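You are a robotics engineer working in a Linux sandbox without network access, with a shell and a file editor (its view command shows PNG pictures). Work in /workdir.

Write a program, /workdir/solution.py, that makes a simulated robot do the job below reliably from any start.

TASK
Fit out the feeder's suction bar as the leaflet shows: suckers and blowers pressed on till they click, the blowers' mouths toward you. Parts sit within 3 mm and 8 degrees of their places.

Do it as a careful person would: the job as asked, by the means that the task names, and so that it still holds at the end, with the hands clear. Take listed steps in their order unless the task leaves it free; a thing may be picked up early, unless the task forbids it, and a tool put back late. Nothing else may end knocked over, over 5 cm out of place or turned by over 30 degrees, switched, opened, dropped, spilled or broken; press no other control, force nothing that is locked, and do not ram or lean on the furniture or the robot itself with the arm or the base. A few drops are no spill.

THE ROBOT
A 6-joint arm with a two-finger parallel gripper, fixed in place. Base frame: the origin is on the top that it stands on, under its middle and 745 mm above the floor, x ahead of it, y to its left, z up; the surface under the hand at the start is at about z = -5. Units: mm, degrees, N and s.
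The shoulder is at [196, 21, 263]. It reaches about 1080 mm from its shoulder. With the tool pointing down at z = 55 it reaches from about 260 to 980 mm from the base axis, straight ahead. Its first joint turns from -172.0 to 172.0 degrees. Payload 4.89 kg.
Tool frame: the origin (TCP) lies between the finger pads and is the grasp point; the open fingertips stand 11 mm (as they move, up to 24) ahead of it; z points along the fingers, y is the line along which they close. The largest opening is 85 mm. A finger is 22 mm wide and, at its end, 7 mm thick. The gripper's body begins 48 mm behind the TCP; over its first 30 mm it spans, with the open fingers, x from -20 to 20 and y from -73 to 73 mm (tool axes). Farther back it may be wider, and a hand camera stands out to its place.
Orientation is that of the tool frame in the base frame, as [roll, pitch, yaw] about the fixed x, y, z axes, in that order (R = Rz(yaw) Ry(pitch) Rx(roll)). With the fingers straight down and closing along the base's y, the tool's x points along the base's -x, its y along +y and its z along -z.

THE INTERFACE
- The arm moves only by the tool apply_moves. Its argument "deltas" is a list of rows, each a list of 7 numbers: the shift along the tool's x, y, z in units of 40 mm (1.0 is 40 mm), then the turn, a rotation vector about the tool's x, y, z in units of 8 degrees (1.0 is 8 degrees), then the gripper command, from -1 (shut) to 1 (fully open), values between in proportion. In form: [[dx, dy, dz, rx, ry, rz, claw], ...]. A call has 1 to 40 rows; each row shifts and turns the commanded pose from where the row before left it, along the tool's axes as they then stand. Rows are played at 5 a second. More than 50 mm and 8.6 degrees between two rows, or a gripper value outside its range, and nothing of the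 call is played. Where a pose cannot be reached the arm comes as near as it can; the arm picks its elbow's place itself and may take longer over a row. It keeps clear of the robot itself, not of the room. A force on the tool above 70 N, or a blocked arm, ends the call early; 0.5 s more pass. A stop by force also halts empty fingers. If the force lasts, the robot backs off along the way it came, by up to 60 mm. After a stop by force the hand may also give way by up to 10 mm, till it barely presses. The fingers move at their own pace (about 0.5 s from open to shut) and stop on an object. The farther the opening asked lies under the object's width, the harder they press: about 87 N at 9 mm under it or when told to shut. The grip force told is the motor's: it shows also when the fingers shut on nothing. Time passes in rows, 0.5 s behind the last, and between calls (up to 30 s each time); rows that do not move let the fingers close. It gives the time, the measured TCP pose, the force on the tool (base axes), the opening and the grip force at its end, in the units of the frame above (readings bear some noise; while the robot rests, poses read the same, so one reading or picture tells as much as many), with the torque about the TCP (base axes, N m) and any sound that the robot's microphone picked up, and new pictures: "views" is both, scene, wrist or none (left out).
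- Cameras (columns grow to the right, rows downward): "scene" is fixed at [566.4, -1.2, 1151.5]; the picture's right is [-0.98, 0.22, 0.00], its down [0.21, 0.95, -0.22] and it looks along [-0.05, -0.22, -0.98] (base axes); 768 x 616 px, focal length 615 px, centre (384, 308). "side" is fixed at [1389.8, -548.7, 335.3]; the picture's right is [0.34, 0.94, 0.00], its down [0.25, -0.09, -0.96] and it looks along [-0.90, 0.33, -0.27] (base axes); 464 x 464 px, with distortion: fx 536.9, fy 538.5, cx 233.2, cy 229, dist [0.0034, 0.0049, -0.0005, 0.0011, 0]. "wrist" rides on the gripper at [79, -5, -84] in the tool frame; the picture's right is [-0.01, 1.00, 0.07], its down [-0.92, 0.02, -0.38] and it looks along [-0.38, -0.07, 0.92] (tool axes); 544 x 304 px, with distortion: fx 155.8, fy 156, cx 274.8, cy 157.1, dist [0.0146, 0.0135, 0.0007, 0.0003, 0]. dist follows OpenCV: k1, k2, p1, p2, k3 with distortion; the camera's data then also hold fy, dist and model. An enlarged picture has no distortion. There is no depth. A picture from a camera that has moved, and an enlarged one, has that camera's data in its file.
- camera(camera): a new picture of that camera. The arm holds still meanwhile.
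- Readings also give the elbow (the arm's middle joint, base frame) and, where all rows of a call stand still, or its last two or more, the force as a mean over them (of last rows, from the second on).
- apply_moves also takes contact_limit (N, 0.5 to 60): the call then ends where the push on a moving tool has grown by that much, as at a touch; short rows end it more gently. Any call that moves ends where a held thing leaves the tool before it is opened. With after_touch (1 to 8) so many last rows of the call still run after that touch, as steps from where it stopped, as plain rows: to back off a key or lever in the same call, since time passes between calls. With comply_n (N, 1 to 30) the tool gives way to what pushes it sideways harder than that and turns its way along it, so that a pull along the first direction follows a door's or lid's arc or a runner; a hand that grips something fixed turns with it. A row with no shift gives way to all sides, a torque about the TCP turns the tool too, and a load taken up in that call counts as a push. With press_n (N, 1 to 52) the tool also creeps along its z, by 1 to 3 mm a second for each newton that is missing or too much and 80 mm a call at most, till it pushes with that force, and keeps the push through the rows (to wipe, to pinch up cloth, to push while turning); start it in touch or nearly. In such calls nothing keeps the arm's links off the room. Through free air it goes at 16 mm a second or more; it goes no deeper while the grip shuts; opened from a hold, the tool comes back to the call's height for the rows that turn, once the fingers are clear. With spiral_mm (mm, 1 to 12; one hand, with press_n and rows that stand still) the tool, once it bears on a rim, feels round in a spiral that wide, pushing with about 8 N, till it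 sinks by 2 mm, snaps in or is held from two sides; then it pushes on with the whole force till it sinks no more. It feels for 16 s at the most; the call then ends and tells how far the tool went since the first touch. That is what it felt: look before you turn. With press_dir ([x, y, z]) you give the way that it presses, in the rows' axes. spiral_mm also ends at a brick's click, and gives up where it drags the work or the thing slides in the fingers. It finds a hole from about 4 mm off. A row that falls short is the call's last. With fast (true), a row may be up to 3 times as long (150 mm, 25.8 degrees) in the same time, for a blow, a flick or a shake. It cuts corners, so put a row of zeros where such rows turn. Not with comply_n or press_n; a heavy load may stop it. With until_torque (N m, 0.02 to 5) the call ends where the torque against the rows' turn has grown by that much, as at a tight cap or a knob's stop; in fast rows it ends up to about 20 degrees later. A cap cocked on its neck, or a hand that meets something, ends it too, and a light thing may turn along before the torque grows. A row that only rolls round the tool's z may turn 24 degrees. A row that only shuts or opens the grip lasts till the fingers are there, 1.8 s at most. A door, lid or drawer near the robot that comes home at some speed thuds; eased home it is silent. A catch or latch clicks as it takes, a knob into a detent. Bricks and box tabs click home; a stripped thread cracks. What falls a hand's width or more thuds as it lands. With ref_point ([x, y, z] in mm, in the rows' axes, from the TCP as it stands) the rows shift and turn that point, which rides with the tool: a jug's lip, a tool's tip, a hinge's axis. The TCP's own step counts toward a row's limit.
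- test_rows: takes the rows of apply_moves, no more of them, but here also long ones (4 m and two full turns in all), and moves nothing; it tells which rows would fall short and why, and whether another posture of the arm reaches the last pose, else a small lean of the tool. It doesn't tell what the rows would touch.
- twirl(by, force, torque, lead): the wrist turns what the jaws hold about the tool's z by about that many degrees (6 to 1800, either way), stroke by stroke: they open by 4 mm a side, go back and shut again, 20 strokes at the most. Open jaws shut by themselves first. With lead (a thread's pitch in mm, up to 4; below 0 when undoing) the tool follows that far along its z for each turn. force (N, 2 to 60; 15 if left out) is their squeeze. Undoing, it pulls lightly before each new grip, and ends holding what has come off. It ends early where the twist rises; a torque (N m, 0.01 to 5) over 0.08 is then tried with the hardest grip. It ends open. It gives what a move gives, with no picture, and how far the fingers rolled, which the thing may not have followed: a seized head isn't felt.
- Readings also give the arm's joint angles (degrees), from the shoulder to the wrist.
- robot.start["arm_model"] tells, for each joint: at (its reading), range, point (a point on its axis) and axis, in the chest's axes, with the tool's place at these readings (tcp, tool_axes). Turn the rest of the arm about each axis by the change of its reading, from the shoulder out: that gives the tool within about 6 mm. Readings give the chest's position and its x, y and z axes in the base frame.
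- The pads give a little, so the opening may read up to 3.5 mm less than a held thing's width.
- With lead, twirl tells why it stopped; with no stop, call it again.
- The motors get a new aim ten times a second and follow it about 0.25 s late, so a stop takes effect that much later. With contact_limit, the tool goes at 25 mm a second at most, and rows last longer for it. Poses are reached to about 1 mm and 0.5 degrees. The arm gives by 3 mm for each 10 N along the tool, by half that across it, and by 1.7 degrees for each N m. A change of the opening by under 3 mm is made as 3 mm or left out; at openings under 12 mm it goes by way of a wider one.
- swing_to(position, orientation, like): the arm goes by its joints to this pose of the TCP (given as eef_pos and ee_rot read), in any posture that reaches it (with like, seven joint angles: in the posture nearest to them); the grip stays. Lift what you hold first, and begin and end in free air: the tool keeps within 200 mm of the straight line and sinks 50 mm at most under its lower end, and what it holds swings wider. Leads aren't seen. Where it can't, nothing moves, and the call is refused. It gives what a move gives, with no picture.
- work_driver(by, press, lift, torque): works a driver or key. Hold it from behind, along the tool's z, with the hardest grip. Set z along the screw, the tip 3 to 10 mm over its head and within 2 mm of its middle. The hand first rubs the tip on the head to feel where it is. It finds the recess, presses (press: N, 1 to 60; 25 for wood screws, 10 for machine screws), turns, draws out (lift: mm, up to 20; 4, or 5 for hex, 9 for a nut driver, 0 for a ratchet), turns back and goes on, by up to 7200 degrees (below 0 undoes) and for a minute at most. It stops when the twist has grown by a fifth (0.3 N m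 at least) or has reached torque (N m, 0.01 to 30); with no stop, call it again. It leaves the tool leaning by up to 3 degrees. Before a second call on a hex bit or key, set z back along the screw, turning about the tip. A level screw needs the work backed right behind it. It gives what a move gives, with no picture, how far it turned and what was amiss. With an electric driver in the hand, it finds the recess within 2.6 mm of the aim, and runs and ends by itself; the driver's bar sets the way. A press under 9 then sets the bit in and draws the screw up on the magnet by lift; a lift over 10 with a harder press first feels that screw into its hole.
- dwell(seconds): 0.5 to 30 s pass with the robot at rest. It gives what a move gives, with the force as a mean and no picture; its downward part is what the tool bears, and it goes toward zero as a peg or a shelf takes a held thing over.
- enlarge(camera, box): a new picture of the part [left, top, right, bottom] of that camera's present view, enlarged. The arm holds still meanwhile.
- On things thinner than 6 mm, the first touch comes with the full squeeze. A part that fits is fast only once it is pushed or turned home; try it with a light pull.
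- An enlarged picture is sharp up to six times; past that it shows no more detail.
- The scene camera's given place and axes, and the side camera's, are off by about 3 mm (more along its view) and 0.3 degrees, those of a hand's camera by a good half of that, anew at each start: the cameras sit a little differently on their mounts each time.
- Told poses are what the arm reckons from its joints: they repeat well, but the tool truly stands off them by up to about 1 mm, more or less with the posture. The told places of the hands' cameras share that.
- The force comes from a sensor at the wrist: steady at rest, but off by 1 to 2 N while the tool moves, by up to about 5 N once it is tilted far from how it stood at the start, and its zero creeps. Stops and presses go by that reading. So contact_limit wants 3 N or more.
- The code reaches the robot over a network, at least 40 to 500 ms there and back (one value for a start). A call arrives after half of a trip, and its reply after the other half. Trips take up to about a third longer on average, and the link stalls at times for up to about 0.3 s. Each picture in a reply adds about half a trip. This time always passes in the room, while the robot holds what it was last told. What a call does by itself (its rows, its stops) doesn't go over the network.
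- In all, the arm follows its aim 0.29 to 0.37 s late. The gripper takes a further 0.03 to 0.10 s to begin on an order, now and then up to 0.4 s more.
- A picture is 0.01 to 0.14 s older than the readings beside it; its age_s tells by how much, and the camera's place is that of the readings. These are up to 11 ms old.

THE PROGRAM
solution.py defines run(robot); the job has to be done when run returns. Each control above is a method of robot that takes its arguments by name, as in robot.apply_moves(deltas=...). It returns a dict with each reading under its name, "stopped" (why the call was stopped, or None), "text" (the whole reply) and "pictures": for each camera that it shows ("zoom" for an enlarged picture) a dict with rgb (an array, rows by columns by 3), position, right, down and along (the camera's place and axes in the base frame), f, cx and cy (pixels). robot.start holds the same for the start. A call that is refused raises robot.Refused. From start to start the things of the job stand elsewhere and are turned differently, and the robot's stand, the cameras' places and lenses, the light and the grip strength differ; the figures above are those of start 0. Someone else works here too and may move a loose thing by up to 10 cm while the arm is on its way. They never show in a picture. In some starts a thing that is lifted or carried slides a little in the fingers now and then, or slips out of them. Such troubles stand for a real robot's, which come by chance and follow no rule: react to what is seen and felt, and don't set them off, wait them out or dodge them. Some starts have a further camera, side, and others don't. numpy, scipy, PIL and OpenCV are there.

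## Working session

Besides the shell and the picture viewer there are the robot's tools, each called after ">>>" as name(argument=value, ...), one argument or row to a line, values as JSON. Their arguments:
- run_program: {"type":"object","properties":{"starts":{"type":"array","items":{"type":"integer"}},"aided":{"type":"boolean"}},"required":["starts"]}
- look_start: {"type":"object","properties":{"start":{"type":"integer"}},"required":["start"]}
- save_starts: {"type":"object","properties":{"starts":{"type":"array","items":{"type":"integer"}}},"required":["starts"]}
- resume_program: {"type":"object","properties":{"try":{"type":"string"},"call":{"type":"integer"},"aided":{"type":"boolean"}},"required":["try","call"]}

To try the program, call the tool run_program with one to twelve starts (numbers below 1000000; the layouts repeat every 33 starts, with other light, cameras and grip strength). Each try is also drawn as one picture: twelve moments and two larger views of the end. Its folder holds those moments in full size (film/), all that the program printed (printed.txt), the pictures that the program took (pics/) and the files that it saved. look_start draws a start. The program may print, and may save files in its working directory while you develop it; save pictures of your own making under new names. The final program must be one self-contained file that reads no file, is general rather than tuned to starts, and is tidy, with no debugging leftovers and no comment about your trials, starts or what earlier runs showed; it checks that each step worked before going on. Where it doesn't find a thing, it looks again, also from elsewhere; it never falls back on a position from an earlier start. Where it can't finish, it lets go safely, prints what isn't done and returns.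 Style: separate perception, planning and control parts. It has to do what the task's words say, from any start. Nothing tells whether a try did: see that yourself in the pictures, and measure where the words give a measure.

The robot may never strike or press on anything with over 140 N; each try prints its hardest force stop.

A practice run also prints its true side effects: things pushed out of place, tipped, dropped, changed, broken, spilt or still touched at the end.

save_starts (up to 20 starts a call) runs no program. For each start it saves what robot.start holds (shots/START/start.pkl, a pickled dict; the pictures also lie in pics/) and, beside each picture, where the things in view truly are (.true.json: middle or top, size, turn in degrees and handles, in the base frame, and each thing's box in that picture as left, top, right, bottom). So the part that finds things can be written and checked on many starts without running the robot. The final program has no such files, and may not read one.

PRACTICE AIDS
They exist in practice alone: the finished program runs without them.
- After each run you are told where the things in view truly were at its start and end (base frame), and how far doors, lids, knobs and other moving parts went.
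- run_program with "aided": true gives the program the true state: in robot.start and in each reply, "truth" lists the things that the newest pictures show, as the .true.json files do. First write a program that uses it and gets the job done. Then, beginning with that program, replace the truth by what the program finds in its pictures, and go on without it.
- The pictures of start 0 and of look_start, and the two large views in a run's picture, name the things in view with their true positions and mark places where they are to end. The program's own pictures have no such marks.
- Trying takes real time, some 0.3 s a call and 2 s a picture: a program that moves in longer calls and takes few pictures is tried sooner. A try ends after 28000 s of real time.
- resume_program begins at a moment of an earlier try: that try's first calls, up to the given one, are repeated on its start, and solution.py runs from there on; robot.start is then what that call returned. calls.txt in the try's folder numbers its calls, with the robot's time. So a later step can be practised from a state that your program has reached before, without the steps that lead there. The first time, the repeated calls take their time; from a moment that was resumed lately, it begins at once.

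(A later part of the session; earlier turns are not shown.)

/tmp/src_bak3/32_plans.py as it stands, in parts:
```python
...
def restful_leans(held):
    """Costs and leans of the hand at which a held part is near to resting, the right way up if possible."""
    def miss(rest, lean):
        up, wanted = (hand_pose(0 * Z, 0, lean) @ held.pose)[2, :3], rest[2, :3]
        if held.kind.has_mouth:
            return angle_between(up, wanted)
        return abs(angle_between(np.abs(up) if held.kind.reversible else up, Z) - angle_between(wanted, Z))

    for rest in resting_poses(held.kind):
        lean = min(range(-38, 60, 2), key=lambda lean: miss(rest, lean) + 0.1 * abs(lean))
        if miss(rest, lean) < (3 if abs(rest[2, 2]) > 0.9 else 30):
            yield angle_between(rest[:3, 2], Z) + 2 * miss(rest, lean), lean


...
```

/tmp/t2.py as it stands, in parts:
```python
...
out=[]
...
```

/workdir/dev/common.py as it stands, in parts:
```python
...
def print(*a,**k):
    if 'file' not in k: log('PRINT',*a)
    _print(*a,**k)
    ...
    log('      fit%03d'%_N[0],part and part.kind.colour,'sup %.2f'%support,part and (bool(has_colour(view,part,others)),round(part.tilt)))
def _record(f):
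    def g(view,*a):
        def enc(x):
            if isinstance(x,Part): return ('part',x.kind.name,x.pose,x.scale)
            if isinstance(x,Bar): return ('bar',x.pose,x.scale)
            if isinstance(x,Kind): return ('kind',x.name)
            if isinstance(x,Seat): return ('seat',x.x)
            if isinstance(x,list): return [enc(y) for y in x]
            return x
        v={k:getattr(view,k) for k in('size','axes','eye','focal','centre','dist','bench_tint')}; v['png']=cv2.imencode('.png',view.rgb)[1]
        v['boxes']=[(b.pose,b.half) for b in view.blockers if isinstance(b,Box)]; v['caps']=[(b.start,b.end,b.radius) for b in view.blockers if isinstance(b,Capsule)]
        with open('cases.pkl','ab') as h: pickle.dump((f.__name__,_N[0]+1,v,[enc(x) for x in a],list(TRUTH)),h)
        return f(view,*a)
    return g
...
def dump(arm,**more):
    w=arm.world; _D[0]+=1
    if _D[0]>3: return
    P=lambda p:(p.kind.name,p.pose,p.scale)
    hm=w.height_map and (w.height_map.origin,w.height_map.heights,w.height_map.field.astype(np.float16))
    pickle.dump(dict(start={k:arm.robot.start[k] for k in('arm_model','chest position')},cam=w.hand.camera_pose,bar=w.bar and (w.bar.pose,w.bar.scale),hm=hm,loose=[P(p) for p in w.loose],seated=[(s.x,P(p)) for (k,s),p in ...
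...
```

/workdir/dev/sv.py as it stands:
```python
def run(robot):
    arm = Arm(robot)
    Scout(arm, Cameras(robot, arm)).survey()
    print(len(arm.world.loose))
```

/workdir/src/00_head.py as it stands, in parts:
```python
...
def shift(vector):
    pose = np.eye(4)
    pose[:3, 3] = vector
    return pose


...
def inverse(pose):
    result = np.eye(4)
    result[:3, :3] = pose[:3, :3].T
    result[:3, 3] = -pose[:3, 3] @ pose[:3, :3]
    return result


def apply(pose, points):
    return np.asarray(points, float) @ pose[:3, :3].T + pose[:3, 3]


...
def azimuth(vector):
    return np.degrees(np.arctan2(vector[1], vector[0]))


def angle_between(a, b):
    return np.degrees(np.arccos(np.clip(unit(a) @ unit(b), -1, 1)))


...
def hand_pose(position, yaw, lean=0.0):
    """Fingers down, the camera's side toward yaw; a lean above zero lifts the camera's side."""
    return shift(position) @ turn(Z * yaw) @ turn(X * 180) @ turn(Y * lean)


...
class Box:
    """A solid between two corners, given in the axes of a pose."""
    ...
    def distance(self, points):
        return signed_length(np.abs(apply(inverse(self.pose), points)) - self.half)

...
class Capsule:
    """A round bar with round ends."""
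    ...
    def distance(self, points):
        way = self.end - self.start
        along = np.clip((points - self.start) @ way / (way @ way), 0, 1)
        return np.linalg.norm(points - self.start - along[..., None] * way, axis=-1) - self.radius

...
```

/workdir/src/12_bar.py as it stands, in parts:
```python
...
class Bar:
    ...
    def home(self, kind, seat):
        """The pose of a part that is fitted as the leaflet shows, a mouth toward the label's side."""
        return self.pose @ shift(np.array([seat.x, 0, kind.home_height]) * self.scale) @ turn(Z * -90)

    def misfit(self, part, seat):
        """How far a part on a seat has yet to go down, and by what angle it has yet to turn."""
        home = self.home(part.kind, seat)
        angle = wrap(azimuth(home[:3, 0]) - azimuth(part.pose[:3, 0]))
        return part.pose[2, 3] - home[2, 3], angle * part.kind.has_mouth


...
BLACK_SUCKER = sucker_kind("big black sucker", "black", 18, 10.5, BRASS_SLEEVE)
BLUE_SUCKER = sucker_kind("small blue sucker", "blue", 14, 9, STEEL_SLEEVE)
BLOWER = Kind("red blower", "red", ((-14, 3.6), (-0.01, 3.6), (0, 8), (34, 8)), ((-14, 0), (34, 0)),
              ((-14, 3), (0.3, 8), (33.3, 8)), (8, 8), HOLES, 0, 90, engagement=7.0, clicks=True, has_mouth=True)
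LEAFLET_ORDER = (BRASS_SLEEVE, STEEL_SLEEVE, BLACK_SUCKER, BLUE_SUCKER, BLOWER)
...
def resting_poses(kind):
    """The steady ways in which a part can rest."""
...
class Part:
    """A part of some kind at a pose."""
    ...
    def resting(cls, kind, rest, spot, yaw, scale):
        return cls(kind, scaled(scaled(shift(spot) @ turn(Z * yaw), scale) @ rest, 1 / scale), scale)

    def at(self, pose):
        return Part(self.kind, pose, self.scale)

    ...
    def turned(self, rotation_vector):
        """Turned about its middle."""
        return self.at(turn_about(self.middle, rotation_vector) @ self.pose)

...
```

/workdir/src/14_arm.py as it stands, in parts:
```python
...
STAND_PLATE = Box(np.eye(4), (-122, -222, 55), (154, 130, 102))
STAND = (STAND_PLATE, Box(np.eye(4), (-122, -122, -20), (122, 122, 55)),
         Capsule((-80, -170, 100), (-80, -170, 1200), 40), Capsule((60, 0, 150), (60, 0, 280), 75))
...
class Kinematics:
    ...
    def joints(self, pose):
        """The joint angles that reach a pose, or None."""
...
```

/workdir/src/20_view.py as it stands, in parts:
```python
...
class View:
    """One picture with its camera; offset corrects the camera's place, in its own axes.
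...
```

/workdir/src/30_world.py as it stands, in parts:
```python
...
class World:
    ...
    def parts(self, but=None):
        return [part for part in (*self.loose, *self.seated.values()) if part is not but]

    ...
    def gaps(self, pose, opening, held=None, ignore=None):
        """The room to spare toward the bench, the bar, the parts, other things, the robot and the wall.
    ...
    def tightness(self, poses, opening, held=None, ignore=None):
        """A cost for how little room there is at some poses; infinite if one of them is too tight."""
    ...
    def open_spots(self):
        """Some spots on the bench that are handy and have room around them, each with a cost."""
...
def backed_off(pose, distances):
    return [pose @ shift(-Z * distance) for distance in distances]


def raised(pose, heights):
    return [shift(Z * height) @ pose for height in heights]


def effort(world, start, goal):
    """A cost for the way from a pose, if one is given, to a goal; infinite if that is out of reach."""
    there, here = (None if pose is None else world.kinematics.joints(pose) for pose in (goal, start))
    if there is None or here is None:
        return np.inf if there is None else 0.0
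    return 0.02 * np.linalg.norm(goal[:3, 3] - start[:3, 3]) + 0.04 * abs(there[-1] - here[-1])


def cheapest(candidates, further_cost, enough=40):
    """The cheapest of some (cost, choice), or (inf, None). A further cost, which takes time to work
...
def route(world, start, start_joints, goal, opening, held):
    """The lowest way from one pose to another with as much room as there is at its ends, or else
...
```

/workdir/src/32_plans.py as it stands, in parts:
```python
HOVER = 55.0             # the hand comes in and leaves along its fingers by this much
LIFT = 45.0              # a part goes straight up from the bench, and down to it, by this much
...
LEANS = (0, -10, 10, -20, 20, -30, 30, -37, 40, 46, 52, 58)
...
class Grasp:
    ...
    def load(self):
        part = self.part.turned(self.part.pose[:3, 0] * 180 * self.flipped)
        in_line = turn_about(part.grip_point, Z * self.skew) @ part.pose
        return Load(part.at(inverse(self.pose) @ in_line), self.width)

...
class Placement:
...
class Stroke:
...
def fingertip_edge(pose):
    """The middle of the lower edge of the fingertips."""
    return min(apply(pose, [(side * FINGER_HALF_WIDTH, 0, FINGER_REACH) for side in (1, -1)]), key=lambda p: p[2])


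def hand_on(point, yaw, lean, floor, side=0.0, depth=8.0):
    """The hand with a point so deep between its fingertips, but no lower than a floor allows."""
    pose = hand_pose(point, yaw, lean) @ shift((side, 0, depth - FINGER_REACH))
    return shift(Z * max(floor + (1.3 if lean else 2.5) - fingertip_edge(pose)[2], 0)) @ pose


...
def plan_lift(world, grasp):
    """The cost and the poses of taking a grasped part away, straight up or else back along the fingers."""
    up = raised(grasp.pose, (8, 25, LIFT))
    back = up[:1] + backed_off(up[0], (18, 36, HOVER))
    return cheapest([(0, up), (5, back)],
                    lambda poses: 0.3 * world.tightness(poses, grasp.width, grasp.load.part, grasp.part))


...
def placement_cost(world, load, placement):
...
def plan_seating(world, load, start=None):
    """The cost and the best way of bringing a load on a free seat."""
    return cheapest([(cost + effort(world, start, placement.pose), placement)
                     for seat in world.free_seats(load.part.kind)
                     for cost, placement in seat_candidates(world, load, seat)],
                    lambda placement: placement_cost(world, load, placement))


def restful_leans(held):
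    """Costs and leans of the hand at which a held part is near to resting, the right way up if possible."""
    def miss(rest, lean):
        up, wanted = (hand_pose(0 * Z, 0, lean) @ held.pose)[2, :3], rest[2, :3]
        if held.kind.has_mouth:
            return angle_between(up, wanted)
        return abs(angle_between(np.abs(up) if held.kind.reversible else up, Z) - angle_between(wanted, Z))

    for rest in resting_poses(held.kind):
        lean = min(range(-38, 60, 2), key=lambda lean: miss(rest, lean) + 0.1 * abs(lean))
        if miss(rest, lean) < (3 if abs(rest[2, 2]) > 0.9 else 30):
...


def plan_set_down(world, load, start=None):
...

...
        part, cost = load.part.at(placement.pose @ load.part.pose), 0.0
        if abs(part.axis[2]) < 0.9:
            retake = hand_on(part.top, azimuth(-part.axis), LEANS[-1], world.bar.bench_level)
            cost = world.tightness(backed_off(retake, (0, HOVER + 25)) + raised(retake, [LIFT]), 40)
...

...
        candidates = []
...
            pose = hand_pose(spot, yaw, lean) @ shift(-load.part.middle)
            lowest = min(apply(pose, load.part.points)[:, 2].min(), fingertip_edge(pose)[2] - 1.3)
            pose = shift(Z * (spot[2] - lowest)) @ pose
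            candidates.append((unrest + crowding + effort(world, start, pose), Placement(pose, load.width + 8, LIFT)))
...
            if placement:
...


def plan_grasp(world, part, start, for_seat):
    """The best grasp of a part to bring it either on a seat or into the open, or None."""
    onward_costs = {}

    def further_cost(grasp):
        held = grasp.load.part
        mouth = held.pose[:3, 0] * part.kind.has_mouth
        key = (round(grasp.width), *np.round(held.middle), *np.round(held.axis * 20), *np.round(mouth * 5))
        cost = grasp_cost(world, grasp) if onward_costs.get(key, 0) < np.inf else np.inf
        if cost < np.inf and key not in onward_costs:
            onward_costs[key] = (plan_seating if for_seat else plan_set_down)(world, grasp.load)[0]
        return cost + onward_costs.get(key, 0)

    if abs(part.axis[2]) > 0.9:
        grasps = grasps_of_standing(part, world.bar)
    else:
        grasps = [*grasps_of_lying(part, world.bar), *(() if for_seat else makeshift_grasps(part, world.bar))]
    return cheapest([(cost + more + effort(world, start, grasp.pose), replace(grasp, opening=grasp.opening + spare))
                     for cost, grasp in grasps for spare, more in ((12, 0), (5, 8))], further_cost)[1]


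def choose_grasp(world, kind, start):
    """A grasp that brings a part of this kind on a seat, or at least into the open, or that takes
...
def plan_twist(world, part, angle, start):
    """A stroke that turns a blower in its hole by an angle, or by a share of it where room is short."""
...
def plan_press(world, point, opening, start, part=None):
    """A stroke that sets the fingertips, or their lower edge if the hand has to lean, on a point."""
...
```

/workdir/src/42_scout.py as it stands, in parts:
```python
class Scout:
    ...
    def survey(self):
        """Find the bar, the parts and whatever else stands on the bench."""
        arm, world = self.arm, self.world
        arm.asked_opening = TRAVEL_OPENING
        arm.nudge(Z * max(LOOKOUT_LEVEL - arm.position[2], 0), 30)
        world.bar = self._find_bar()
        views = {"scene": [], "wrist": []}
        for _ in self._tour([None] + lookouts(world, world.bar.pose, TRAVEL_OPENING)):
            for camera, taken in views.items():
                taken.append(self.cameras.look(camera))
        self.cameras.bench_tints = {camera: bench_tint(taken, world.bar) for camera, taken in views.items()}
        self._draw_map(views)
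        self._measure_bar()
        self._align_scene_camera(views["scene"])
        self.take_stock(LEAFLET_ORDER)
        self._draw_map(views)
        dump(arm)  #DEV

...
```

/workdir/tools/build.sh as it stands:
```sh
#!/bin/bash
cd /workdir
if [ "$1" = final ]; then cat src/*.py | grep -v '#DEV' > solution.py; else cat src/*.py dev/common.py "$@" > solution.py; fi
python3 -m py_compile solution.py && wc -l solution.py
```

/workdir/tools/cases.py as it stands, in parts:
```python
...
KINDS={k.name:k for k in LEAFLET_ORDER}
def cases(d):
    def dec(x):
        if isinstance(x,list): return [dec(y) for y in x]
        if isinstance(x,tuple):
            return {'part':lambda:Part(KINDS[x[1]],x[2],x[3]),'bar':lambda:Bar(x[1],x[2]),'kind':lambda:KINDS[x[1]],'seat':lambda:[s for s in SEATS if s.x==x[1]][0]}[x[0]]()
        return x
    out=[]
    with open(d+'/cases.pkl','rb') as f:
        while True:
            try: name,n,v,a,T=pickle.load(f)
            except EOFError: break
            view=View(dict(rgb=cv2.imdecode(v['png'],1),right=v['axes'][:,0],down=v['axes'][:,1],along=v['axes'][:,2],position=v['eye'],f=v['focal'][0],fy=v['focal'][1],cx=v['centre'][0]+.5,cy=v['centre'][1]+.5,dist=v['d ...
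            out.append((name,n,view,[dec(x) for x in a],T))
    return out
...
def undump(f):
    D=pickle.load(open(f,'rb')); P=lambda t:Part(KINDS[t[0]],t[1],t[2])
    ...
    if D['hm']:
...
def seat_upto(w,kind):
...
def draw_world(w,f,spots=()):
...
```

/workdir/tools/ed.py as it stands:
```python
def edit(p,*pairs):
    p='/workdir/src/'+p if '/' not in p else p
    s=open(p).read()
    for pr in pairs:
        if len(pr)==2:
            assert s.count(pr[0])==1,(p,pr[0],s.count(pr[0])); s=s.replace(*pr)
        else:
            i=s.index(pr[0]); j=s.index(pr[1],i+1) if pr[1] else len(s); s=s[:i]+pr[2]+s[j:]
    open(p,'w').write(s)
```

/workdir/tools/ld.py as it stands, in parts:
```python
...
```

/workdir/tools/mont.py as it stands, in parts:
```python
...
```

View /tmp/m.png

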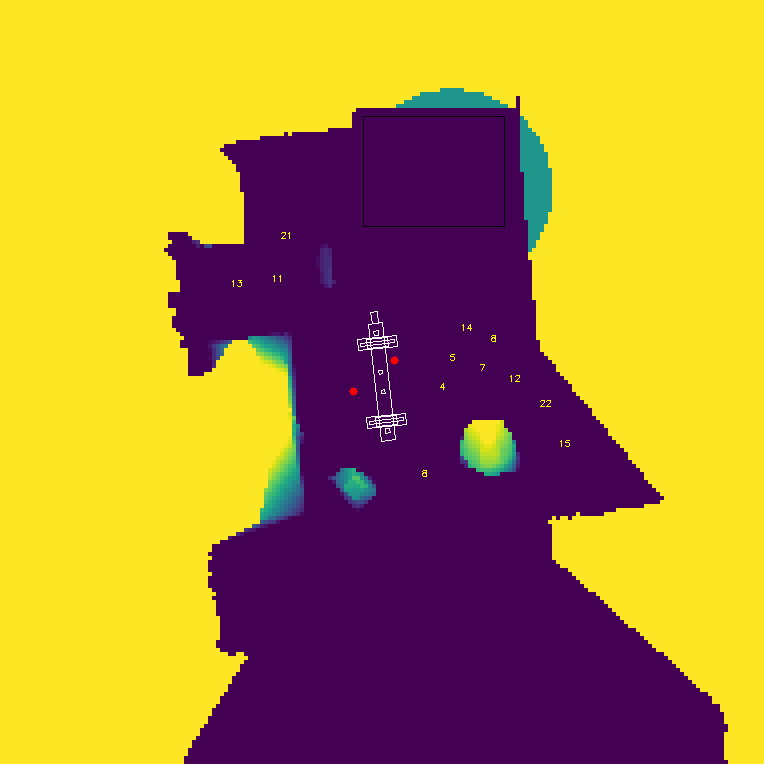

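```bash
cd /workdir; export OMP_NUM_THREADS=1; python3 - <<'E'
exec(open('/workdir/tools/ed.py').read())
edit('32_plans.py',
('yield angle_between(rest[:3, 2], Z) + 2 * miss(rest, lean), lean','yield 4 * angle_between(rest[:3, 2], Z) + 2 * miss(rest, lean), lean'),
('def plan_set_down','def plan_grasp','''def plan_set_down(world, load, start=None):
    """The cost and the best way of putting a load on the bench, if possible where the next grasp can seat it."""
    def room_cost(placement):
        return placement_cost(world, load, placement)

    def room_and_retake_cost(placement):
        part, cost = load.part.at(placement.pose @ load.part.pose), 0.0
        if abs(part.axis[2]) < 0.9:
            retake = hand_on(part.top, azimuth(-part.axis), LEANS[-1], world.bar.bench_level)
            cost = world.tightness(backed_off(retake, (0, HOVER + 25)) + raised(retake, [LIFT]), 40)
        return cost if cost == np.inf else cost + room_cost(placement)

    for unrest, lean in sorted(restful_leans(load.part)):
        candidates = []
        for (crowding, spot), yaw in itertools.product(world.open_spots(), range(0, 360, 30)):
            pose = hand_pose(spot, yaw, lean) @ shift(-load.part.middle)
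            lowest = min(apply(pose, load.part.points)[:, 2].min(), fingertip_edge(pose)[2] - 1.3)
            pose = shift(Z * (spot[2] - lowest)) @ pose
            candidates.append((unrest + crowding + effort(world, start, pose), Placement(pose, load.width + 8, LIFT)))
        for detour, further_cost in ((0, room_and_retake_cost), (200, room_cost)):
            cost, placement = cheapest(candidates, further_cost, 15)
            if placement:
                return cost + detour, placement
    return np.inf, None


'''))
E
cat > tools/plansim.py <<'E'
# usage: plansim.py seed n mode dumps... : planner dead ends for random part poses
exec(open('tools/ld.py').read()); exec(open('tools/cases.py').read())
import time
rng=np.random.default_rng(int(sys.argv[1])); N=int(sys.argv[2]); mode=sys.argv[3]
def settle(part,w):
    best=None
    for rest in resting_poses(part.kind):
        for flip in ((0,180) if part.kind.reversible else (0,)):
            q=part.turned(part.pose[:3,0]*flip)
            m=angle_between(q.pose[2,:3],rest[2,:3]) if part.kind.has_mouth else abs(q.tilt-angle_between(rest[:3,2],Z))
            if best is None or m<best[0]: best=(m,rest,q)
    _,rest,q=best
    yaw=azimuth(q.axis) if abs(rest[2,2])<0.9 else azimuth(q.pose[:3,0])-azimuth(rest[:3,0])
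    return Part.resting(part.kind,rest,np.r_[q.grip_point[:2],w.bar.bench_level],yaw,part.scale)
def play(w,kind,pose):
    steps=[]
    def go(goal,op,held=None):
        nonlocal pose
        r=route(w,pose,w.kinematics.joints(pose),goal,op,held); pose=goal
        return r is not None
    for _ in range(7):
        g=choose_grasp(w,kind,pose)
        if g is None: return steps+['NO GRASP']
        if not go(g.hover,g.opening): return steps+['NO ROUTE IN']
        pose=plan_lift(w,g)[1][-1]; w.loose.remove(g.part)
        pl=(g.part.kind is kind and plan_seating(w,g.load,pose)[1]) or plan_set_down(w,g.load,pose)[1]
        if pl is None: return steps+['NO PLACE']
        if not go(shift(Z*pl.descent)@pl.pose,g.width,g.load.part): return steps+['NO ROUTE ON']
        pose=pl.pose@shift(-Z*HOVER); part=g.load.part.at(pl.pose@g.load.part.pose)
        if pl.seat:
            w.seated[kind,pl.seat]=part
            if kind.has_mouth:
                for _ in range(6):
                    a=w.bar.misfit(part,pl.seat)[1]
                    if abs(a)<3: break
                    s=plan_twist(w,part,a,pose)
                    if s is None: return steps+['NO TWIST']
                    part=w.seated[kind,pl.seat]=part.at(s.poses[-1]@inverse(s.poses[0])@part.pose); steps.append('tw')
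                else: return steps+['TWIST LOOP']
            if plan_press(w,part.top,0 if kind.has_mouth else 20,pose,part) is None: return steps+['NO PRESS']
            return steps+['ok']
        part=settle(part,w); w.loose.append(part); steps.append('%s%d'%(part.kind.colour[:3],round(part.tilt)))
    return steps+['LOOP']
if __name__=='__main__':
  for f in sys.argv[4:]:
    w0,D=undump(f); spots=[p.middle for p in w0.loose]; loose0=list(w0.loose); out=[]
    for i in range(N):
        w=w0; w.loose=list(loose0); w.seated={}
        kind=BLOWER if mode=='red' else LEAFLET_ORDER[rng.integers(4 if mode=='up' else 5)]
        seat_upto(w,kind); w.loose=[p for p in w.loose if p.kind is not kind]
        s=kind.seats[rng.integers(2)]; w.seated[kind,s]=Part(kind,w.bar.home(kind,s),w.bar.scale)
        R=resting_poses(kind); ri=rng.integers(2) if mode=='red' else 0 if mode=='up' else rng.integers(1,len(R))
        while True:
            c=(spots[rng.integers(len(spots))] if mode!='drop' or rng.random()<.5 else apply(w.bar.pose,(s.x*-1,0,0)))+rng.normal(0,35,3); c[2]=w.bar.bench_level
            yaw=rng.uniform(0,360); p=Part.resting(kind,R[ri],c,yaw,w.bar.scale)
            if min(t.distance(p.points).min() for t in w.parts()+w.bar.boxes+list(STAND[:2]))>(2 if mode=='drop' else 5) and min(t.distance(p.points+Z*25).min() for t in w.bar.boxes)>0 and w.height_map.distance(p.points).min()>8 and STAND_PLATE.distance(p.points+Z*70).min()>0: break
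        w.loose.append(p); t=time.time(); r=play(w,kind,D['pose'])
        if r[-1]!='ok': print(f[5:-10],kind.colour,'rest',ri,'at',c[:2].round(1).tolist(),'yaw %.1f'%yaw,'bar',apply(inverse(w.bar.pose),c)[:2].round(),'taken',s.x,r,'%.0fs'%(time.time()-t),flush=True)
        out.append((r[-1]=='ok',len(r),time.time()-t))
    print(f[5:-10],'ok %.2f steps %.1f time %.0f'%tuple(np.mean(out,0)),flush=True)
E
tools/build.sh; (timeout 560 python3 tools/plansim.py 1 25 red runs/034_start19/dump1.pkl runs/034_start16/dump1.pkl > /tmp/a.txt 2>&1 &  timeout 560 python3 tools/plansim.py 2 25 red runs/034_start18/dump1.pkl runs/031_start13/dump1.pkl > /tmp/b.txt 2>&1; wait); cat /tmp/a.txt /tmp/b.txt
```

```text
2336 solution.py
034_start19 ok 1.00 steps 2.3 time 8
034_start16 ok 1.00 steps 2.2 time 4
034_start18 ok 1.00 steps 2.3 time 5
031_start13 red rest 1 at [-116.7, -384.4] yaw 294.0 bar [332. 152.] taken 75 ['NO GRASP'] 1s
031_start13 ok 0.96 steps 2.2 time 6
```

>>> run_program(
  starts=[52,33,34,35,36,37,39,41,42,45],
  aided=true,
)

```text
start 52: the program ran to its end; ended at 731 s after 450 calls; force stops 0; side effects: none; picture: runs/035_start52/film.png
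truly, at the start (base frame, mm): long brass sleeve middle [549.0, -99.0, 9.0], turned 84.0 degrees; short steel sleeve middle [373.0, -255.0, 4.0], turned -103.0 degrees; long brass sleeve middle [857.0, -107.0, 9.0], turned -133.0 degrees; short steel sleeve middle [291.0, -54.0, 4.0], turned 11.0 degrees; big black sucker middle [981.0, -126.0, 7.0], turned 34.0 degrees; small blue sucker middle [500.0, -4.0, 7.0], turned -136.0 degrees; red blower middle [556.0, -254.0, 5.0], turned 6.0 degrees; big black sucker middle [775.0, -58.0, 7.0], turned -119.0 degrees; small blue sucker middle [265.0, -213.0, 7.0], turned -101.0 degrees; red blower middle [490.0, -133.0, 5.0], turned -138.0 degrees; drilled block middle [255.0, -309.0, 15.0], turned -173.0 degrees; feeder spares pack middle [105.0, -578.0, 24.0], turned -176.0 degrees; leaflet middle [654.0, -486.0, 138.0], turned -175.0 degrees
truly, at the end (base frame, mm): long brass sleeve middle [420.0, -190.0, 54.0], turned 40.0 degrees; short steel sleeve middle [517.0, -179.0, 49.0], turned -86.0 degrees; long brass sleeve middle [664.0, -162.0, 54.0], turned -149.0 degrees; short steel sleeve middle [566.0, -173.0, 49.0], turned 12.0 degrees; big black sucker middle [420.0, -190.0, 78.0], turned 18.0 degrees; small blue sucker middle [566.0, -173.0, 68.0], turned -120.0 degrees; red blower middle [468.0, -176.0, 52.0], turned -175.0 degrees; big black sucker middle [664.0, -162.0, 78.0], turned -135.0 degrees; small blue sucker middle [517.0, -179.0, 68.0], turned -71.0 degrees; red blower middle [614.0, -160.0, 52.0], turned -171.0 degrees; drilled block middle [255.0, -309.0, 15.0], turned -173.0 degrees; leaflet middle [654.0, -486.0, 138.0], turned -175.0 degrees; spray bottle middle [790.0, -241.0, 131.0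], turned 65.0 degrees; fountain additive bottle middle [697.0, 85.0, 147.0], turned -166.0 degrees
the suction bar is fitted out

start 33: the program ran to its end; ended at 824 s after 544 calls; force stops 0; side effects: none; picture: runs/035_start33/film.png
truly, at the start (base frame, mm): long brass sleeve middle [531.0, -80.0, 8.0], turned -132.0 degrees; short steel sleeve middle [798.0, -338.0, 3.0], turned -162.0 degrees; long brass sleeve middle [112.0, -311.0, 8.0], turned 65.0 degrees; short steel sleeve middle [934.0, -396.0, 3.0], turned -165.0 degrees; big black sucker middle [629.0, -336.0, 6.0], turned -65.0 degrees; small blue sucker middle [488.0, -339.0, 6.0], turned 119.0 degrees; red blower middle [541.0, -191.0, 4.0], turned -34.0 degrees; big black sucker middle [336.0, -355.0, 6.0], turned 108.0 degrees; small blue sucker middle [366.0, -296.0, 6.0], turned -114.0 degrees; red blower middle [472.0, -105.0, 4.0], turned -8.0 degrees; spray bottle middle [791.0, -96.0, 130.0], turned 10.0 degrees
truly, at the end (base frame, mm): long brass sleeve middle [662.0, -249.0, 53.0], turned -146.0 degrees; short steel sleeve middle [563.0, -250.0, 49.0], turned -164.0 degrees; long brass sleeve middle [415.0, -253.0, 53.0], turned 95.0 degrees; short steel sleeve middle [514.0, -251.0, 49.0], turned 175.0 degrees; big black sucker middle [661.0, -248.0, 77.0], turned -50.0 degrees; small blue sucker middle [563.0, -250.0, 68.0], turned 89.0 degrees; red blower middle [612.0, -241.0, 51.0], turned -179.0 degrees; big black sucker middle [415.0, -253.0, 77.0], turned 123.0 degrees; small blue sucker middle [514.0, -251.0, 68.0], turned -100.0 degrees; red blower middle [464.0, -244.0, 52.0], turned -178.0 degrees; drilled block middle [261.0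, -407.0, 4.0], turned 148.0 degrees; leaflet middle [666.0, -576.0, 129.0], turned -169.0 degrees; spray bottle middle [791.0, -96.0, 130.0], turned 10.0 degrees
a short steel sleeve slipped out of the fingers
red blower: it is not where it was seen
the suction bar is fitted out

start 34: the program ran to its end; ended at 436 s after 228 calls; force stops 0; side effects: none; picture: runs/035_start34/film.png
truly, at the start (base frame, mm): long brass sleeve middle [589.0, -95.0, 5.0], turned -53.0 degrees; short steel sleeve middle [341.0, 176.0, 0.0], turned -106.0 degrees; long brass sleeve middle [414.0, -93.0, 5.0], turned 117.0 degrees; short steel sleeve middle [423.0, 121.0, 0.0], turned 38.0 degrees; big black sucker middle [-11.0, 399.0, 3.0], turned -109.0 degrees; small blue sucker middle [260.0, -15.0, 3.0], turned -54.0 degrees; red blower middle [494.0, -237.0, 1.0], turned 133.0 degrees; big black sucker middle [137.0, 280.0, 3.0], turned -18.0 degrees; small blue sucker middle [442.0, 159.0, 3.0], turned 64.0 degrees; red blower middle [340.0, -77.0, 1.0], turned 139.0 degrees; drilled block middle [656.0, -50.0, 12.0], turned -85.0 degrees
truly, at the end (base frame, mm): long brass sleeve middle [236.0, 159.0, 51.0], turned 125.0 degrees; short steel sleeve middle [348.0, 61.0, 46.0], turned -92.0 degrees; long brass sleeve middle [422.0, -4.0, 51.0], turned 140.0 degrees; short steel sleeve middle [310.0, 94.0, 46.0], turned 154.0 degrees; big black sucker middle [235.0, 159.0, 76.0], turned 89.0 degrees; small blue sucker middle [260.0, -15.0, 3.0], turned -54.0 degrees; red blower middle [494.0, -237.0, 1.0], turned 133.0 degrees; big black sucker middle [422.0, -4.0, 75.0], turned -94.0 degrees; small blue sucker middle [442.0, 159.0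, 3.0], turned 64.0 degrees; red blower middle [340.0, -77.0, 1.0], turned 139.0 degrees; leaflet middle [433.0, 377.0, 115.0], turned -30.0 degrees; spray powder carton middle [707.0, 146.0, 92.0], turned -148.0 degrees
a long brass sleeve slipped out of the fingers
big black sucker: there is no room for the hand at its seat
big black sucker: there is no room for the hand at its seat
big black sucker: there is no room for the hand at its seat
big black sucker: there is no room for the hand at its seat
big black sucker: there is no room for the hand at its seat
big black sucker: there is no room for the hand at its seat
big black sucker: there is no room for the hand at its seat
stopping: gave up on the big black suckers
not done: a big black sucker is not pressed home; a small blue sucker is not put on; a small blue sucker is not put on; a red blower is not put on; a red blower is not put on

start 35: the program ran to its end; ended at 653 s after 367 calls; force stops 0; side effects: none; picture: runs/035_start35/film.png
truly, at the start (base frame, mm): long brass sleeve middle [446.0, -590.0, 9.0], turned 73.0 degrees; short steel sleeve middle [109.0, -411.0, 4.0], turned 69.0 degrees; long brass sleeve middle [593.0, -514.0, 9.0], turned 150.0 degrees; short steel sleeve middle [108.0, -546.0, 4.0], turned 30.0 degrees; big black sucker middle [217.0, -624.0, 7.0], turned 54.0 degrees; small blue sucker middle [322.0, -479.0, 7.0], turned -66.0 degrees; red blower middle [280.0, -359.0, 5.0], turned 56.0 degrees; big black sucker middle [497.0, -689.0, 7.0], turned -61.0 degrees; small blue sucker middle [169.0, -564.0, 7.0], turned -153.0 degrees; red blower middle [293.0, -274.0, 5.0], turned -98.0 degrees; leather ink dabber middle [473.0, -419.0, 46.0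], turned 96.0 degrees; fountain additive bottle middle [761.0, -566.0, 147.0], turned 140.0 degrees
truly, at the end (base frame, mm): long brass sleeve middle [366.0, -589.0, 53.0], turned 43.0 degrees; short steel sleeve middle [249.0, -503.0, 48.0], turned -21.0 degrees; long brass sleeve middle [171.0, -445.0, 53.0], turned -179.0 degrees; short steel sleeve middle [288.0, -531.0, 48.0], turned 57.0 degrees; big black sucker middle [172.0, -445.0, 76.0], turned 55.0 degrees; small blue sucker middle [288.0, -531.0, 67.0], turned -156.0 degrees; red blower middle [325.0, -567.0, 56.0], turned -14.0 degrees; big black sucker middle [366.0, -588.0, 76.0], turned -61.0 degrees; small blue sucker middle [249.0, -502.0, 67.0], turned 177.0 degrees; red blower middle [293.0, -274.0, 5.0], turned -98.0 degrees; leather ink dabber middle [473.0, -419.0, 46.0], turned 96.0 degrees; leaflet middle [117.0, -794.0, 134.0], turned 149.0 degrees; fountain additive bottle middle [761.0, -566.0, 147.0], turned 140.0 degrees
red blower: there is no room for the hand at its seat
red blower: there is no room for the hand at its seat
red blower: there is no room for the hand at its seat
red blower: there is no room for the hand at its seat
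red blower: there is no room for the hand at its seat
red blower: there is no room for the hand at its seat
red blower: there is no room for the hand at its seat
stopping: gave up on the red blowers
not done: a red blower is not turned; a red blower is not put on

start 36: the program ran to its end; ended at 667 s after 455 calls; force stops 0; side effects: none; picture: runs/035_start36/film.png
truly, at the start (base frame, mm): 
truly, at the end (base frame, mm): 
the suction bar is fitted out

start 37: the program ran to its end; ended at 722 s after 484 calls; force stops 0; side effects: none; picture: runs/035_start37/film.png
truly, at the start (base frame, mm): 
truly, at the end (base frame, mm): 
the suction bar is fitted out

start 39: the program ran to its end; ended at 999 s after 621 calls; force stops 1, the hardest at 70 N; side effects: none; picture: runs/035_start39/film.png
truly, at the start (base frame, mm): long brass sleeve middle [771.0, 435.0, 10.0], turned 74.0 degrees; short steel sleeve middle [331.0, -198.0, 5.0], turned 32.0 degrees; long brass sleeve middle [338.0, 51.0, 10.0], turned -106.0 degrees; short steel sleeve middle [232.0, 148.0, 5.0], turned -114.0 degrees; big black sucker middle [557.0, 1.0, 8.0], turned 49.0 degrees; small blue sucker middle [802.0, 179.0, 8.0], turned -70.0 degrees; red blower middle [410.0, -222.0, 6.0], turned 54.0 degrees; big black sucker middle [501.0, 247.0, 8.0], turned 180.0 degrees; small blue sucker middle [941.0, 233.0, 8.0], turned 36.0 degrees; red blower middle [476.0, -177.0, 6.0], turned -110.0 degrees; drilled block middle [431.0, -106.0, 17.0], turned -166.0 degrees; feeder spares pack middle [469.0, -395.0, 27.0], turned -162.0 degrees
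truly, at the end (base frame, mm): long brass sleeve middle [657.0, 218.0, 55.0], turned 60.0 degrees; short steel sleeve middle [584.0, 153.0, 50.0], turned 92.0 degrees; long brass sleeve middle [473.0, 57.0, 55.0], turned -136.0 degrees; short steel sleeve middle [546.0, 121.0, 50.0], turned -130.0 degrees; big black sucker middle [473.0, 57.0, 79.0], turned 49.0 degrees; small blue sucker middle [584.0, 153.0, 69.0], turned -71.0 degrees; red blower middle [505.0, 94.0, 53.0], turned -135.0 degrees; big black sucker middle [657.0, 218.0, 79.0], turned 179.0 degrees; small blue sucker middle [547.0, 121.0, 69.0], turned 83.0 degrees; red blower middle [616.0, 192.0, 52.0], turned -142.0 degrees; drilled block middle [431.0, -106.0, 17.0], turned -166.0 degrees; leaflet middle [862.0, -64.0, 138.0], turned -140.0 degrees; steel pile corner middle [526.0, 467.0, 132.0], turned 81.0 degrees
long brass sleeve: the fingers did not get hold of it
long brass sleeve: it is not where it was seen
the suction bar is fitted out

start 41: the program ran to its end; ended at 779 s after 501 calls; force stops 0; side effects: none; picture: runs/035_start41/film.png
truly, at the start (base frame, mm): long brass sleeve middle [681.0, -552.0, 4.0], turned 20.0 degrees; short steel sleeve middle [225.0, -248.0, -1.0], turned -7.0 degrees; long brass sleeve middle [341.0, -410.0, 4.0], turned 6.0 degrees; short steel sleeve middle [507.0, -355.0, -1.0], turned -53.0 degrees; big black sucker middle [446.0, -229.0, 2.0], turned -177.0 degrees; small blue sucker middle [229.0, -129.0, 2.0], turned 102.0 degrees; red blower middle [548.0, -411.0, 0.0], turned 8.0 degrees; big black sucker middle [357.0, -261.0, 2.0], turned -117.0 degrees; small blue sucker middle [640.0, -387.0, 2.0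], turned 169.0 degrees; red blower middle [497.0, -494.0, 0.0], turned 165.0 degrees
truly, at the end (base frame, mm): 
a red blower slipped out of the fingers
the suction bar is fitted out

start 42: the program ran to its end; ended at 860 s after 557 calls; force stops 0; side effects: none; picture: runs/035_start42/film.png
truly, at the start (base frame, mm): long brass sleeve middle [103.0, 708.0, 4.0], turned 16.0 degrees; short steel sleeve middle [391.0, 289.0, -1.0], turned 163.0 degrees; long brass sleeve middle [255.0, 383.0, 4.0], turned -153.0 degrees; short steel sleeve middle [95.0, 335.0, -1.0], turned 2.0 degrees; big black sucker middle [24.0, 540.0, 2.0], turned -44.0 degrees; small blue sucker middle [154.0, 366.0, 2.0], turned -143.0 degrees; red blower middle [99.0, 936.0, 0.0], turned -73.0 degrees; big black sucker middle [27.0, 423.0, 2.0], turned 68.0 degrees; small blue sucker middle [74.0, 562.0, 2.0], turned 172.0 degrees; red blower middle [-152.0, 733.0, 0.0], turned 29.0 degrees; drilled block middle [320.0, 315.0, 0.0], turned -89.0 degrees; feeder spares pack middle [564.0, 203.0, 22.0], turned -34.0 degrees
truly, at the end (base frame, mm): long brass sleeve middle [108.0, 663.0, 49.0], turned 16.0 degrees; short steel sleeve middle [131.0, 568.0, 44.0], turned -152.0 degrees; long brass sleeve middle [168.0, 426.0, 49.0], turned -152.0 degrees; short steel sleeve middle [143.0, 521.0, 44.0], turned 1.0 degrees; big black sucker middle [107.0, 663.0, 73.0], turned -45.0 degrees; small blue sucker middle [143.0, 521.0, 63.0], turned -127.0 degrees; red blower middle [148.0, 472.0, 46.0], turned -77.0 degrees; big black sucker middle [167.0, 426.0, 73.0], turned 52.0 degrees; small blue sucker middle [131.0, 568.0, 63.0], turned 129.0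 degrees; red blower middle [112.0, 614.0, 46.0], turned -78.0 degrees; drilled block middle [320.0, 315.0, 0.0], turned -89.0 degrees; leaflet middle [322.0, 722.0, 132.0], turned -77.0 degrees
short steel sleeve: stopped in row 14: the held thing left the tool; the commanded pose is now the measured one
a short steel sleeve slipped out of the fingers
red blower: it is not yet fully turned
the suction bar is fitted out

start 45: the program ran to its end; ended at 884 s after 537 calls; force stops 0; side effects: none; picture: runs/035_start45/film.png
truly, at the start (base frame, mm): long brass sleeve middle [1004.0, -38.0, 3.0], turned 165.0 degrees; short steel sleeve middle [731.0, 51.0, -1.0], turned -21.0 degrees; long brass sleeve middle [364.0, -125.0, 3.0], turned 113.0 degrees; short steel sleeve middle [231.0, -285.0, -1.0], turned -90.0 degrees; big black sucker middle [960.0, 54.0, 1.0], turned -42.0 degrees; small blue sucker middle [479.0, -247.0, 1.0], turned 153.0 degrees; red blower middle [848.0, 39.0, -1.0], turned -81.0 degrees; big black sucker middle [737.0, -118.0, 1.0], turned -174.0 degrees; small blue sucker middle [504.0, -178.0, 1.0], turned -169.0 degrees; red blower middle [595.0, 11.0, -1.0], turned 4.0 degrees; drier bottle middle [309.0, 35.0, 102.0], turned -11.0 degrees; leaflet middle [617.0, 195.0, 120.0], turned 19.0 degrees
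truly, at the end (base frame, mm): long brass sleeve middle [684.0, -47.0, 46.0], turned 165.0 degrees; short steel sleeve middle [593.0, -69.0, 42.0], turned -35.0 degrees; long brass sleeve middle [457.0, -103.0, 46.0], turned 143.0 degrees; short steel sleeve middle [548.0, -80.0, 42.0], turned -30.0 degrees; big black sucker middle [456.0, -102.0, 69.0], turned -72.0 degrees; small blue sucker middle [593.0, -69.0, 60.0], turned -176.0 degrees; red blower middle [640.0, -65.0, 44.0], turned 15.0 degrees; big black sucker middle [684.0, -47.0, 69.0], turned -169.0 degrees; small blue sucker middle [547.0, -80.0, 60.0], turned -154.0 degrees; red blower middle [504.0, -99.0, 43.0], turned 14.0 degrees; leaflet middle [617.0, 195.0, 120.0], turned 19.0 degrees; drilled block middle [837.0, 93.0, 0.0], turned 14.0 degrees; drier bottle middle [309.0, 35.0, 102.0], turned -11.0 degrees; steel pile corner middle [1020.0, -239.0, 126.0], turned -143.0 degrees
big black sucker: it is not where it was seen
the suction bar is fitted out
```

```bash
cd /workdir; export OMP_NUM_THREADS=1; L(){ grep -v "   fit\|held kept\|held slid\|lead" runs/$1/log.txt | cut -c1-170; }; L 035_start34 | grep -B12 -m1 "no room"; L 035_start35 | grep -B14 -m1 "no room"; cat > /tmp/t9.py <<'E'
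exec(open('tools/ld.py').read()); exec(open('tools/cases.py').read())
w,D=undump('runs/035_start34/dump1.pkl'); seat_upto(w,BLUE_SUCKER)
for s in BLACK_SUCKER.seats:
  part=w.seated[BLACK_SUCKER,s]; print(part.top, plan_press(w,part.top,24,D['pose'],part) is not None)
  if part.top[0]>300: continue
  for lean in range(-36,49,12):
    row=[]
    for yaw in range(0,360,30):
        p=hand_pose(part.top,yaw,lean)@shift((11*np.sign(lean),0,-24))
        G=np.min([w.gaps(q,24,ignore=part) for q in backed_off(p,(0,20,55))],0)
        row.append('%5s'%('ok' if G.min()>=0 else 'bBPTRW'[G.argmin()]+'%d'%G.min()))
    print('%4d'%lean,*row)
draw_world(w,'/tmp/m1.png')
w,D=undump('runs/035_start35/dump1.pkl'); seat_upto(w,BLOWER); draw_world(w,'/tmp/m2.png')
E
python3 /tmp/t9.py; python3 tools/mont.py /tmp/m.png 2 600 /tmp/m1.png /tmp/m2.png
```

```text
  373    jab 13
  373    pressed: borne False felt height 0.9 side [1.  0.5]
  376    seated: height 0.4 angle -0.0 ERR [-0.  -0.3 -0. ] tilt 0/0
  376 fetch black [-12.3 399.6   2.9] tilt 0 yaw 165 lean -37 w 36
  386    hover [-11.1 399.4   2.9] moved [ 1.2 -0.3  0. ] merit 0.59 ERR [-0.1  0.4 -0.1] tilt 0/0
  401    grip 32.0 of 35.8, 3 N [ 1.9 -1.7  0.2]
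  403 deliver -125 yaw -0 lean -37 descent 34.0
  415    load ERR [ 0.4 -0.4  0. ] tilt 0/0
  415    aim: bar [0.6 0.  0. ] hand [-0.3  0.1 -0.2] [-0. -0. -0.]
  428    depth 8.0 side [ 0.3 -0. ] F [-3.1  2.9  3.6] grip 35.2 14
  432    seated: height 0.9 angle -0.0 ERR [ 0.   0.7 -0.5] tilt 0/0
  432 press None
  432 PRINT big black sucker: there is no room for the hand at its seat
  570 deliver BENCH yaw 96 lean 0 descent 45.0
  585    hover [ 610.7 -464.9    3.3] moved [-0.3 -0.   0.1] merit 0.50 ERR [-0.2  0.1 -0.8] tilt 90/90 yaw -30/150.0
  585 fetch red [ 610.7 -464.9    3.3] tilt 90 yaw -84 lean 58 w 32
  598    hover [ 610.4 -464.7    3.3] moved [-0.3  0.2  0. ] merit 0.72 ERR [-0.5  0.3 -0.8] tilt 90/90 yaw -30/150.0
  611    grip 31.6 of 31.8, 18 N [ 0.4 -0.1 -1.4]
  613 deliver -75 yaw -165 lean -32 descent 32.0
  620    load ERR [ 0.7 -1.1 -0.2] tilt 0/0 yaw -104/-14.0
  620    aim: bar [0.  0.2 0. ] hand [-0.1 -0.2 -0. ] [ 0.2 -0.   0.3]
  641    pushed 11, -0.1 over floor
  645    dab [0. 0. 0.] touch 3.3 now 7.1 side [0.8 0. ]
  645    load ERR [ 2.3 -1.   1. ] tilt 16/0 yaw -106/-14.0
  645    depth 7.1 side [0.8 0.1] F [-0.6  1.   3.1] grip 31.2 31
  649    seated: height 5.6 angle 157.2 ERR [ 0.  -0.8 -0.9] tilt 0/0 yaw -104/-14.0
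  649 twist 157 None
  649 PRINT red blower: there is no room for the hand at its seat
[234.75 159.54  85.51] False
 -36 b-100  T-34  T-35   T-2 b-100 b-100 b-100 b-100 b-100 b-100 b-100    T0
 -24 b-100  T-37  T-36   T-3 b-100 b-100 b-100 b-100 b-100 b-100 b-100 b-100
 -12 b-100 b-100 b-100 b-100 b-100 b-100 b-100 b-100 b-100 b-100 b-100 b-100
   0 b-100 b-100 b-100 b-100 b-100 b-100 b-100 b-100 b-100 b-100 b-100 b-100
  12 b-100 b-100 b-100 b-100 b-100 b-100 b-100 b-100 b-100 b-100 b-100 b-100
  24 b-100 b-100 b-100 b-100 b-100 b-100   T-8  T-37  T-36   T-3 b-100 b-100
  36 b-100 b-100 b-100 b-100 b-100    T0   T-2  T-34  T-35   T-2 b-100 b-100
  48 b-100 b-100 b-100 b-100 b-100    ok   T-1  T-26  T-29   T-1   R-6 b-100
[421.95  -4.31  85.51] True
```

View /tmp/m.png

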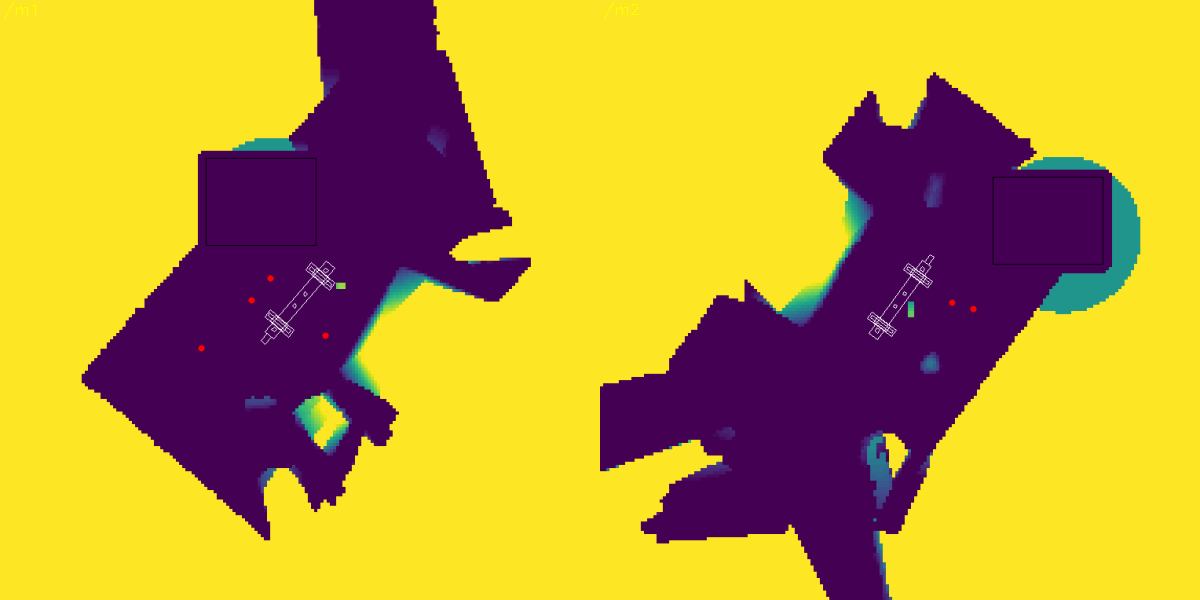

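```bash
cd /workdir; export OMP_NUM_THREADS=1; ls tools; cat > /tmp/t9.py <<'E'
exec(open('tools/ld.py').read()); exec(open('tools/cases.py').read())
for f in sys.argv[1:]:
    w,D=undump(f); h=w.height_map
    lab,n=ndimage.label(h.heights>0,np.ones((3,3))); out=[]
    for i in range(1,n+1):
        m=lab==i
        c=apply(inverse(w.bar.pose),h.origin+np.r_[np.argwhere(m).mean(0)*10,0])
        if m.sum()<400 and h.heights[m].max()>60 and np.linalg.norm(c)<600: out.append((int(m.sum()),int(h.heights[m].min()),int(h.heights[m].max()),c[:2].round().astype(int).tolist()))
    print(f[5:-10],out)
E
python3 /tmp/t9.py runs/03[45]*/dump1.pkl; cp /tmp/t9.py tools/islands.py; head -c 1500 runs/035_start34/calls.txt; ls runs/035_start34/pics | head -30; cat runs/035_start34/pics/000_scene.json
```

```text
build.sh
cases.py
ed.py
ends.py
ld.py
mont.py
plansim.py
regress.py
showcase.py
sv.py
u.py
034_start16 [(325, 10, 210, [436, 332]), (39, 10, 70, [334, 123])]
034_start18 [(46, 10, 80, [340, 155]), (8, 320, 330, [-473, -16])]
034_start19 [(169, 10, 330, [-196, -247]), (77, 10, 240, [-253, 98])]
035_start33 [(312, 10, 200, [473, 320]), (56, 10, 70, [277, 154]), (93, 10, 310, [-262, -147])]
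035_start34 [(6, 260, 280, [-119, 68]), (230, 10, 330, [242, 310]), (33, 10, 80, [333, 119])]
035_start35 [(10, 190, 250, [-3, -46]), (36, 10, 130, [-105, -200]), (221, 10, 330, [-445, -263])]
035_start36 [(15, 173, 173, [286, -25])]
035_start37 []
035_start39 [(5, 70, 300, [-17, -373]), (47, 10, 70, [261, 99]), (141, 10, 330, [-211, -312]), (99, 10, 330, [-518, 127])]
035_start41 []
035_start42 [(259, 10, 190, [443, 344])]
035_start45 [(65, 10, 250, [-231, 171]), (103, 10, 290, [417, -302])]
035_start52 [(173, 20, 330, [-195, -244]), (79, 10, 290, [-250, 96])]
1 1.5 s apply_moves
2 1.9 s camera
3 2.8 s camera
4 3.3 s camera
5 4.2 s enlarge
6 5.1 s camera
7 5.7 s camera
8 8.2 s apply_moves
9 8.6 s camera
10 9.1 s camera
11 13.0 s apply_moves
12 13.4 s camera
13 14.0 s camera
14 22.7 s apply_moves
15 23.1 s camera
16 23.7 s camera
17 29.3 s apply_moves
18 29.7 s camera
19 30.3 s camera
20 39.6 s apply_moves
21 40.0 s enlarge
22 41.7 s apply_moves
23 42.1 s enlarge
24 48.3 s apply_moves
25 48.7 s enlarge
26 51.0 s apply_moves
27 51.4 s enlarge
28 54.1 s apply_moves
29 56.8 s apply_moves
30 60.0 s apply_moves
31 61.7 s apply_moves
32 62.8 s camera
33 63.6 s enlarge
34 64.5 s enlarge
35 65.5 s enlarge
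36 66.5 s enlarge
37 68.0 s enlarge
38 69.4 s enlarge
39 70.9 s enlarge
40 72.3 s enlarge
41 73.8 s enlarge
42 75.3 s enlarge
43 77.2 s enlarge
44 78.2 s enlarge
45 79.2 s camera
46 79.9 s enlarge
47 80.7 s enlarge
48 81.9 s enlarge
49 89.7 s apply_moves
50 90.1 s enlarge
51 91.8 s apply_moves
52 95.1 s apply_moves
53 96.4 s apply_moves
54 97.6 s apply_moves
55 98.9 s apply_moves
56 100.2 s apply_moves
57 101.5 s apply_moves
58 102.8 s apply_moves
59 105.0 s apply_moves
60 106.8 s apply_moves
61 107.2 s camera
62 108.0 s enlarge
63 109.1 s enlarge
64 110.1 s camera
65 110.8 s enlarge
66 113.9 s apply_moves
67 114.2 s enlarge
68 115.9 s apply_moves
69 119.2 s apply_moves
70 120.5 s apply_moves
71 121.7 s apply_moves
72 123.0 s apply_moves
73 124.2 s apply_moves
74 125.5 s apply_moves
75 126.8 s apply_moves
76 129.3 s apply_moves
77 131.0 s 000_scene.json
000_scene.png
000_side.json
000_side.png
000_wrist.json
000_wrist.png
002_scene.json
002_scene.png
003_scene.json
003_scene.png
004_wrist.json
004_wrist.png
005_zoom.json
005_zoom.png
006_scene.json
006_scene.png
007_wrist.json
007_wrist.png
009_scene.json
009_scene.png
010_wrist.json
010_wrist.png
012_scene.json
012_scene.png
013_wrist.json
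013_wrist.png
016_scene.json
016_scene.png
017_wrist.json
017_wrist.png
{"position": [361.1, 424.5, 1093.4], "right": [-0.9417, 0.3365, 0.0], "down": [0.3062, 0.8571, -0.4142], "along": [-0.1394, -0.3901, -0.9102], "f": 684.3, "cx": 384.0, "cy": 308.0, "age_s": 0.066}
```

```bash
cd /workdir; python3 - <<'E'
exec(open('/workdir/tools/ed.py').read())
edit('dev/common.py',("""        v={k:getattr(view,k) for k in('size'""","""        with open('cases.pkl'""","        v=encv(view)\n"),
("def _record(f):","""def encv(view):
    v={k:getattr(view,k) for k in('size','axes','eye','focal','centre','dist','bench_tint')}; v['png']=cv2.imencode('.png',view.rgb)[1]
    v['boxes']=[(b.pose,b.half) for b in view.blockers if isinstance(b,Box)]; v['caps']=[(b.start,b.end,b.radius) for b in view.blockers if isinstance(b,Capsule)]
    return v
def _record(f):"""))
edit('42_scout.py',("        dump(arm)  #DEV","        dump(arm, views=[encv(v) for v in views['scene'] + views['wrist']])  #DEV"))
edit('tools/cases.py',("            view=View(dict(rgb","            out.append(","            view=decv(v)\n"),
("def cases(d):","""def decv(v):
    return View(dict(rgb=cv2.imdecode(v['png'],1),right=v['axes'][:,0],down=v['axes'][:,1],along=v['axes'][:,2],position=v['eye'],f=v['focal'][0],fy=v['focal'][1],cx=v['centre'][0]+.5,cy=v['centre'][1]+.5,dist=v['dist']),blockers=[Box(p,-h,h) for p,h in v['boxes']]+[Capsule(*c) for c in v.get('caps',[])],bench_tint=v.get('bench_tint'))
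def cases(d):"""))
E
tools/build.sh dev/sv.py
```

```text
2343 solution.py
```

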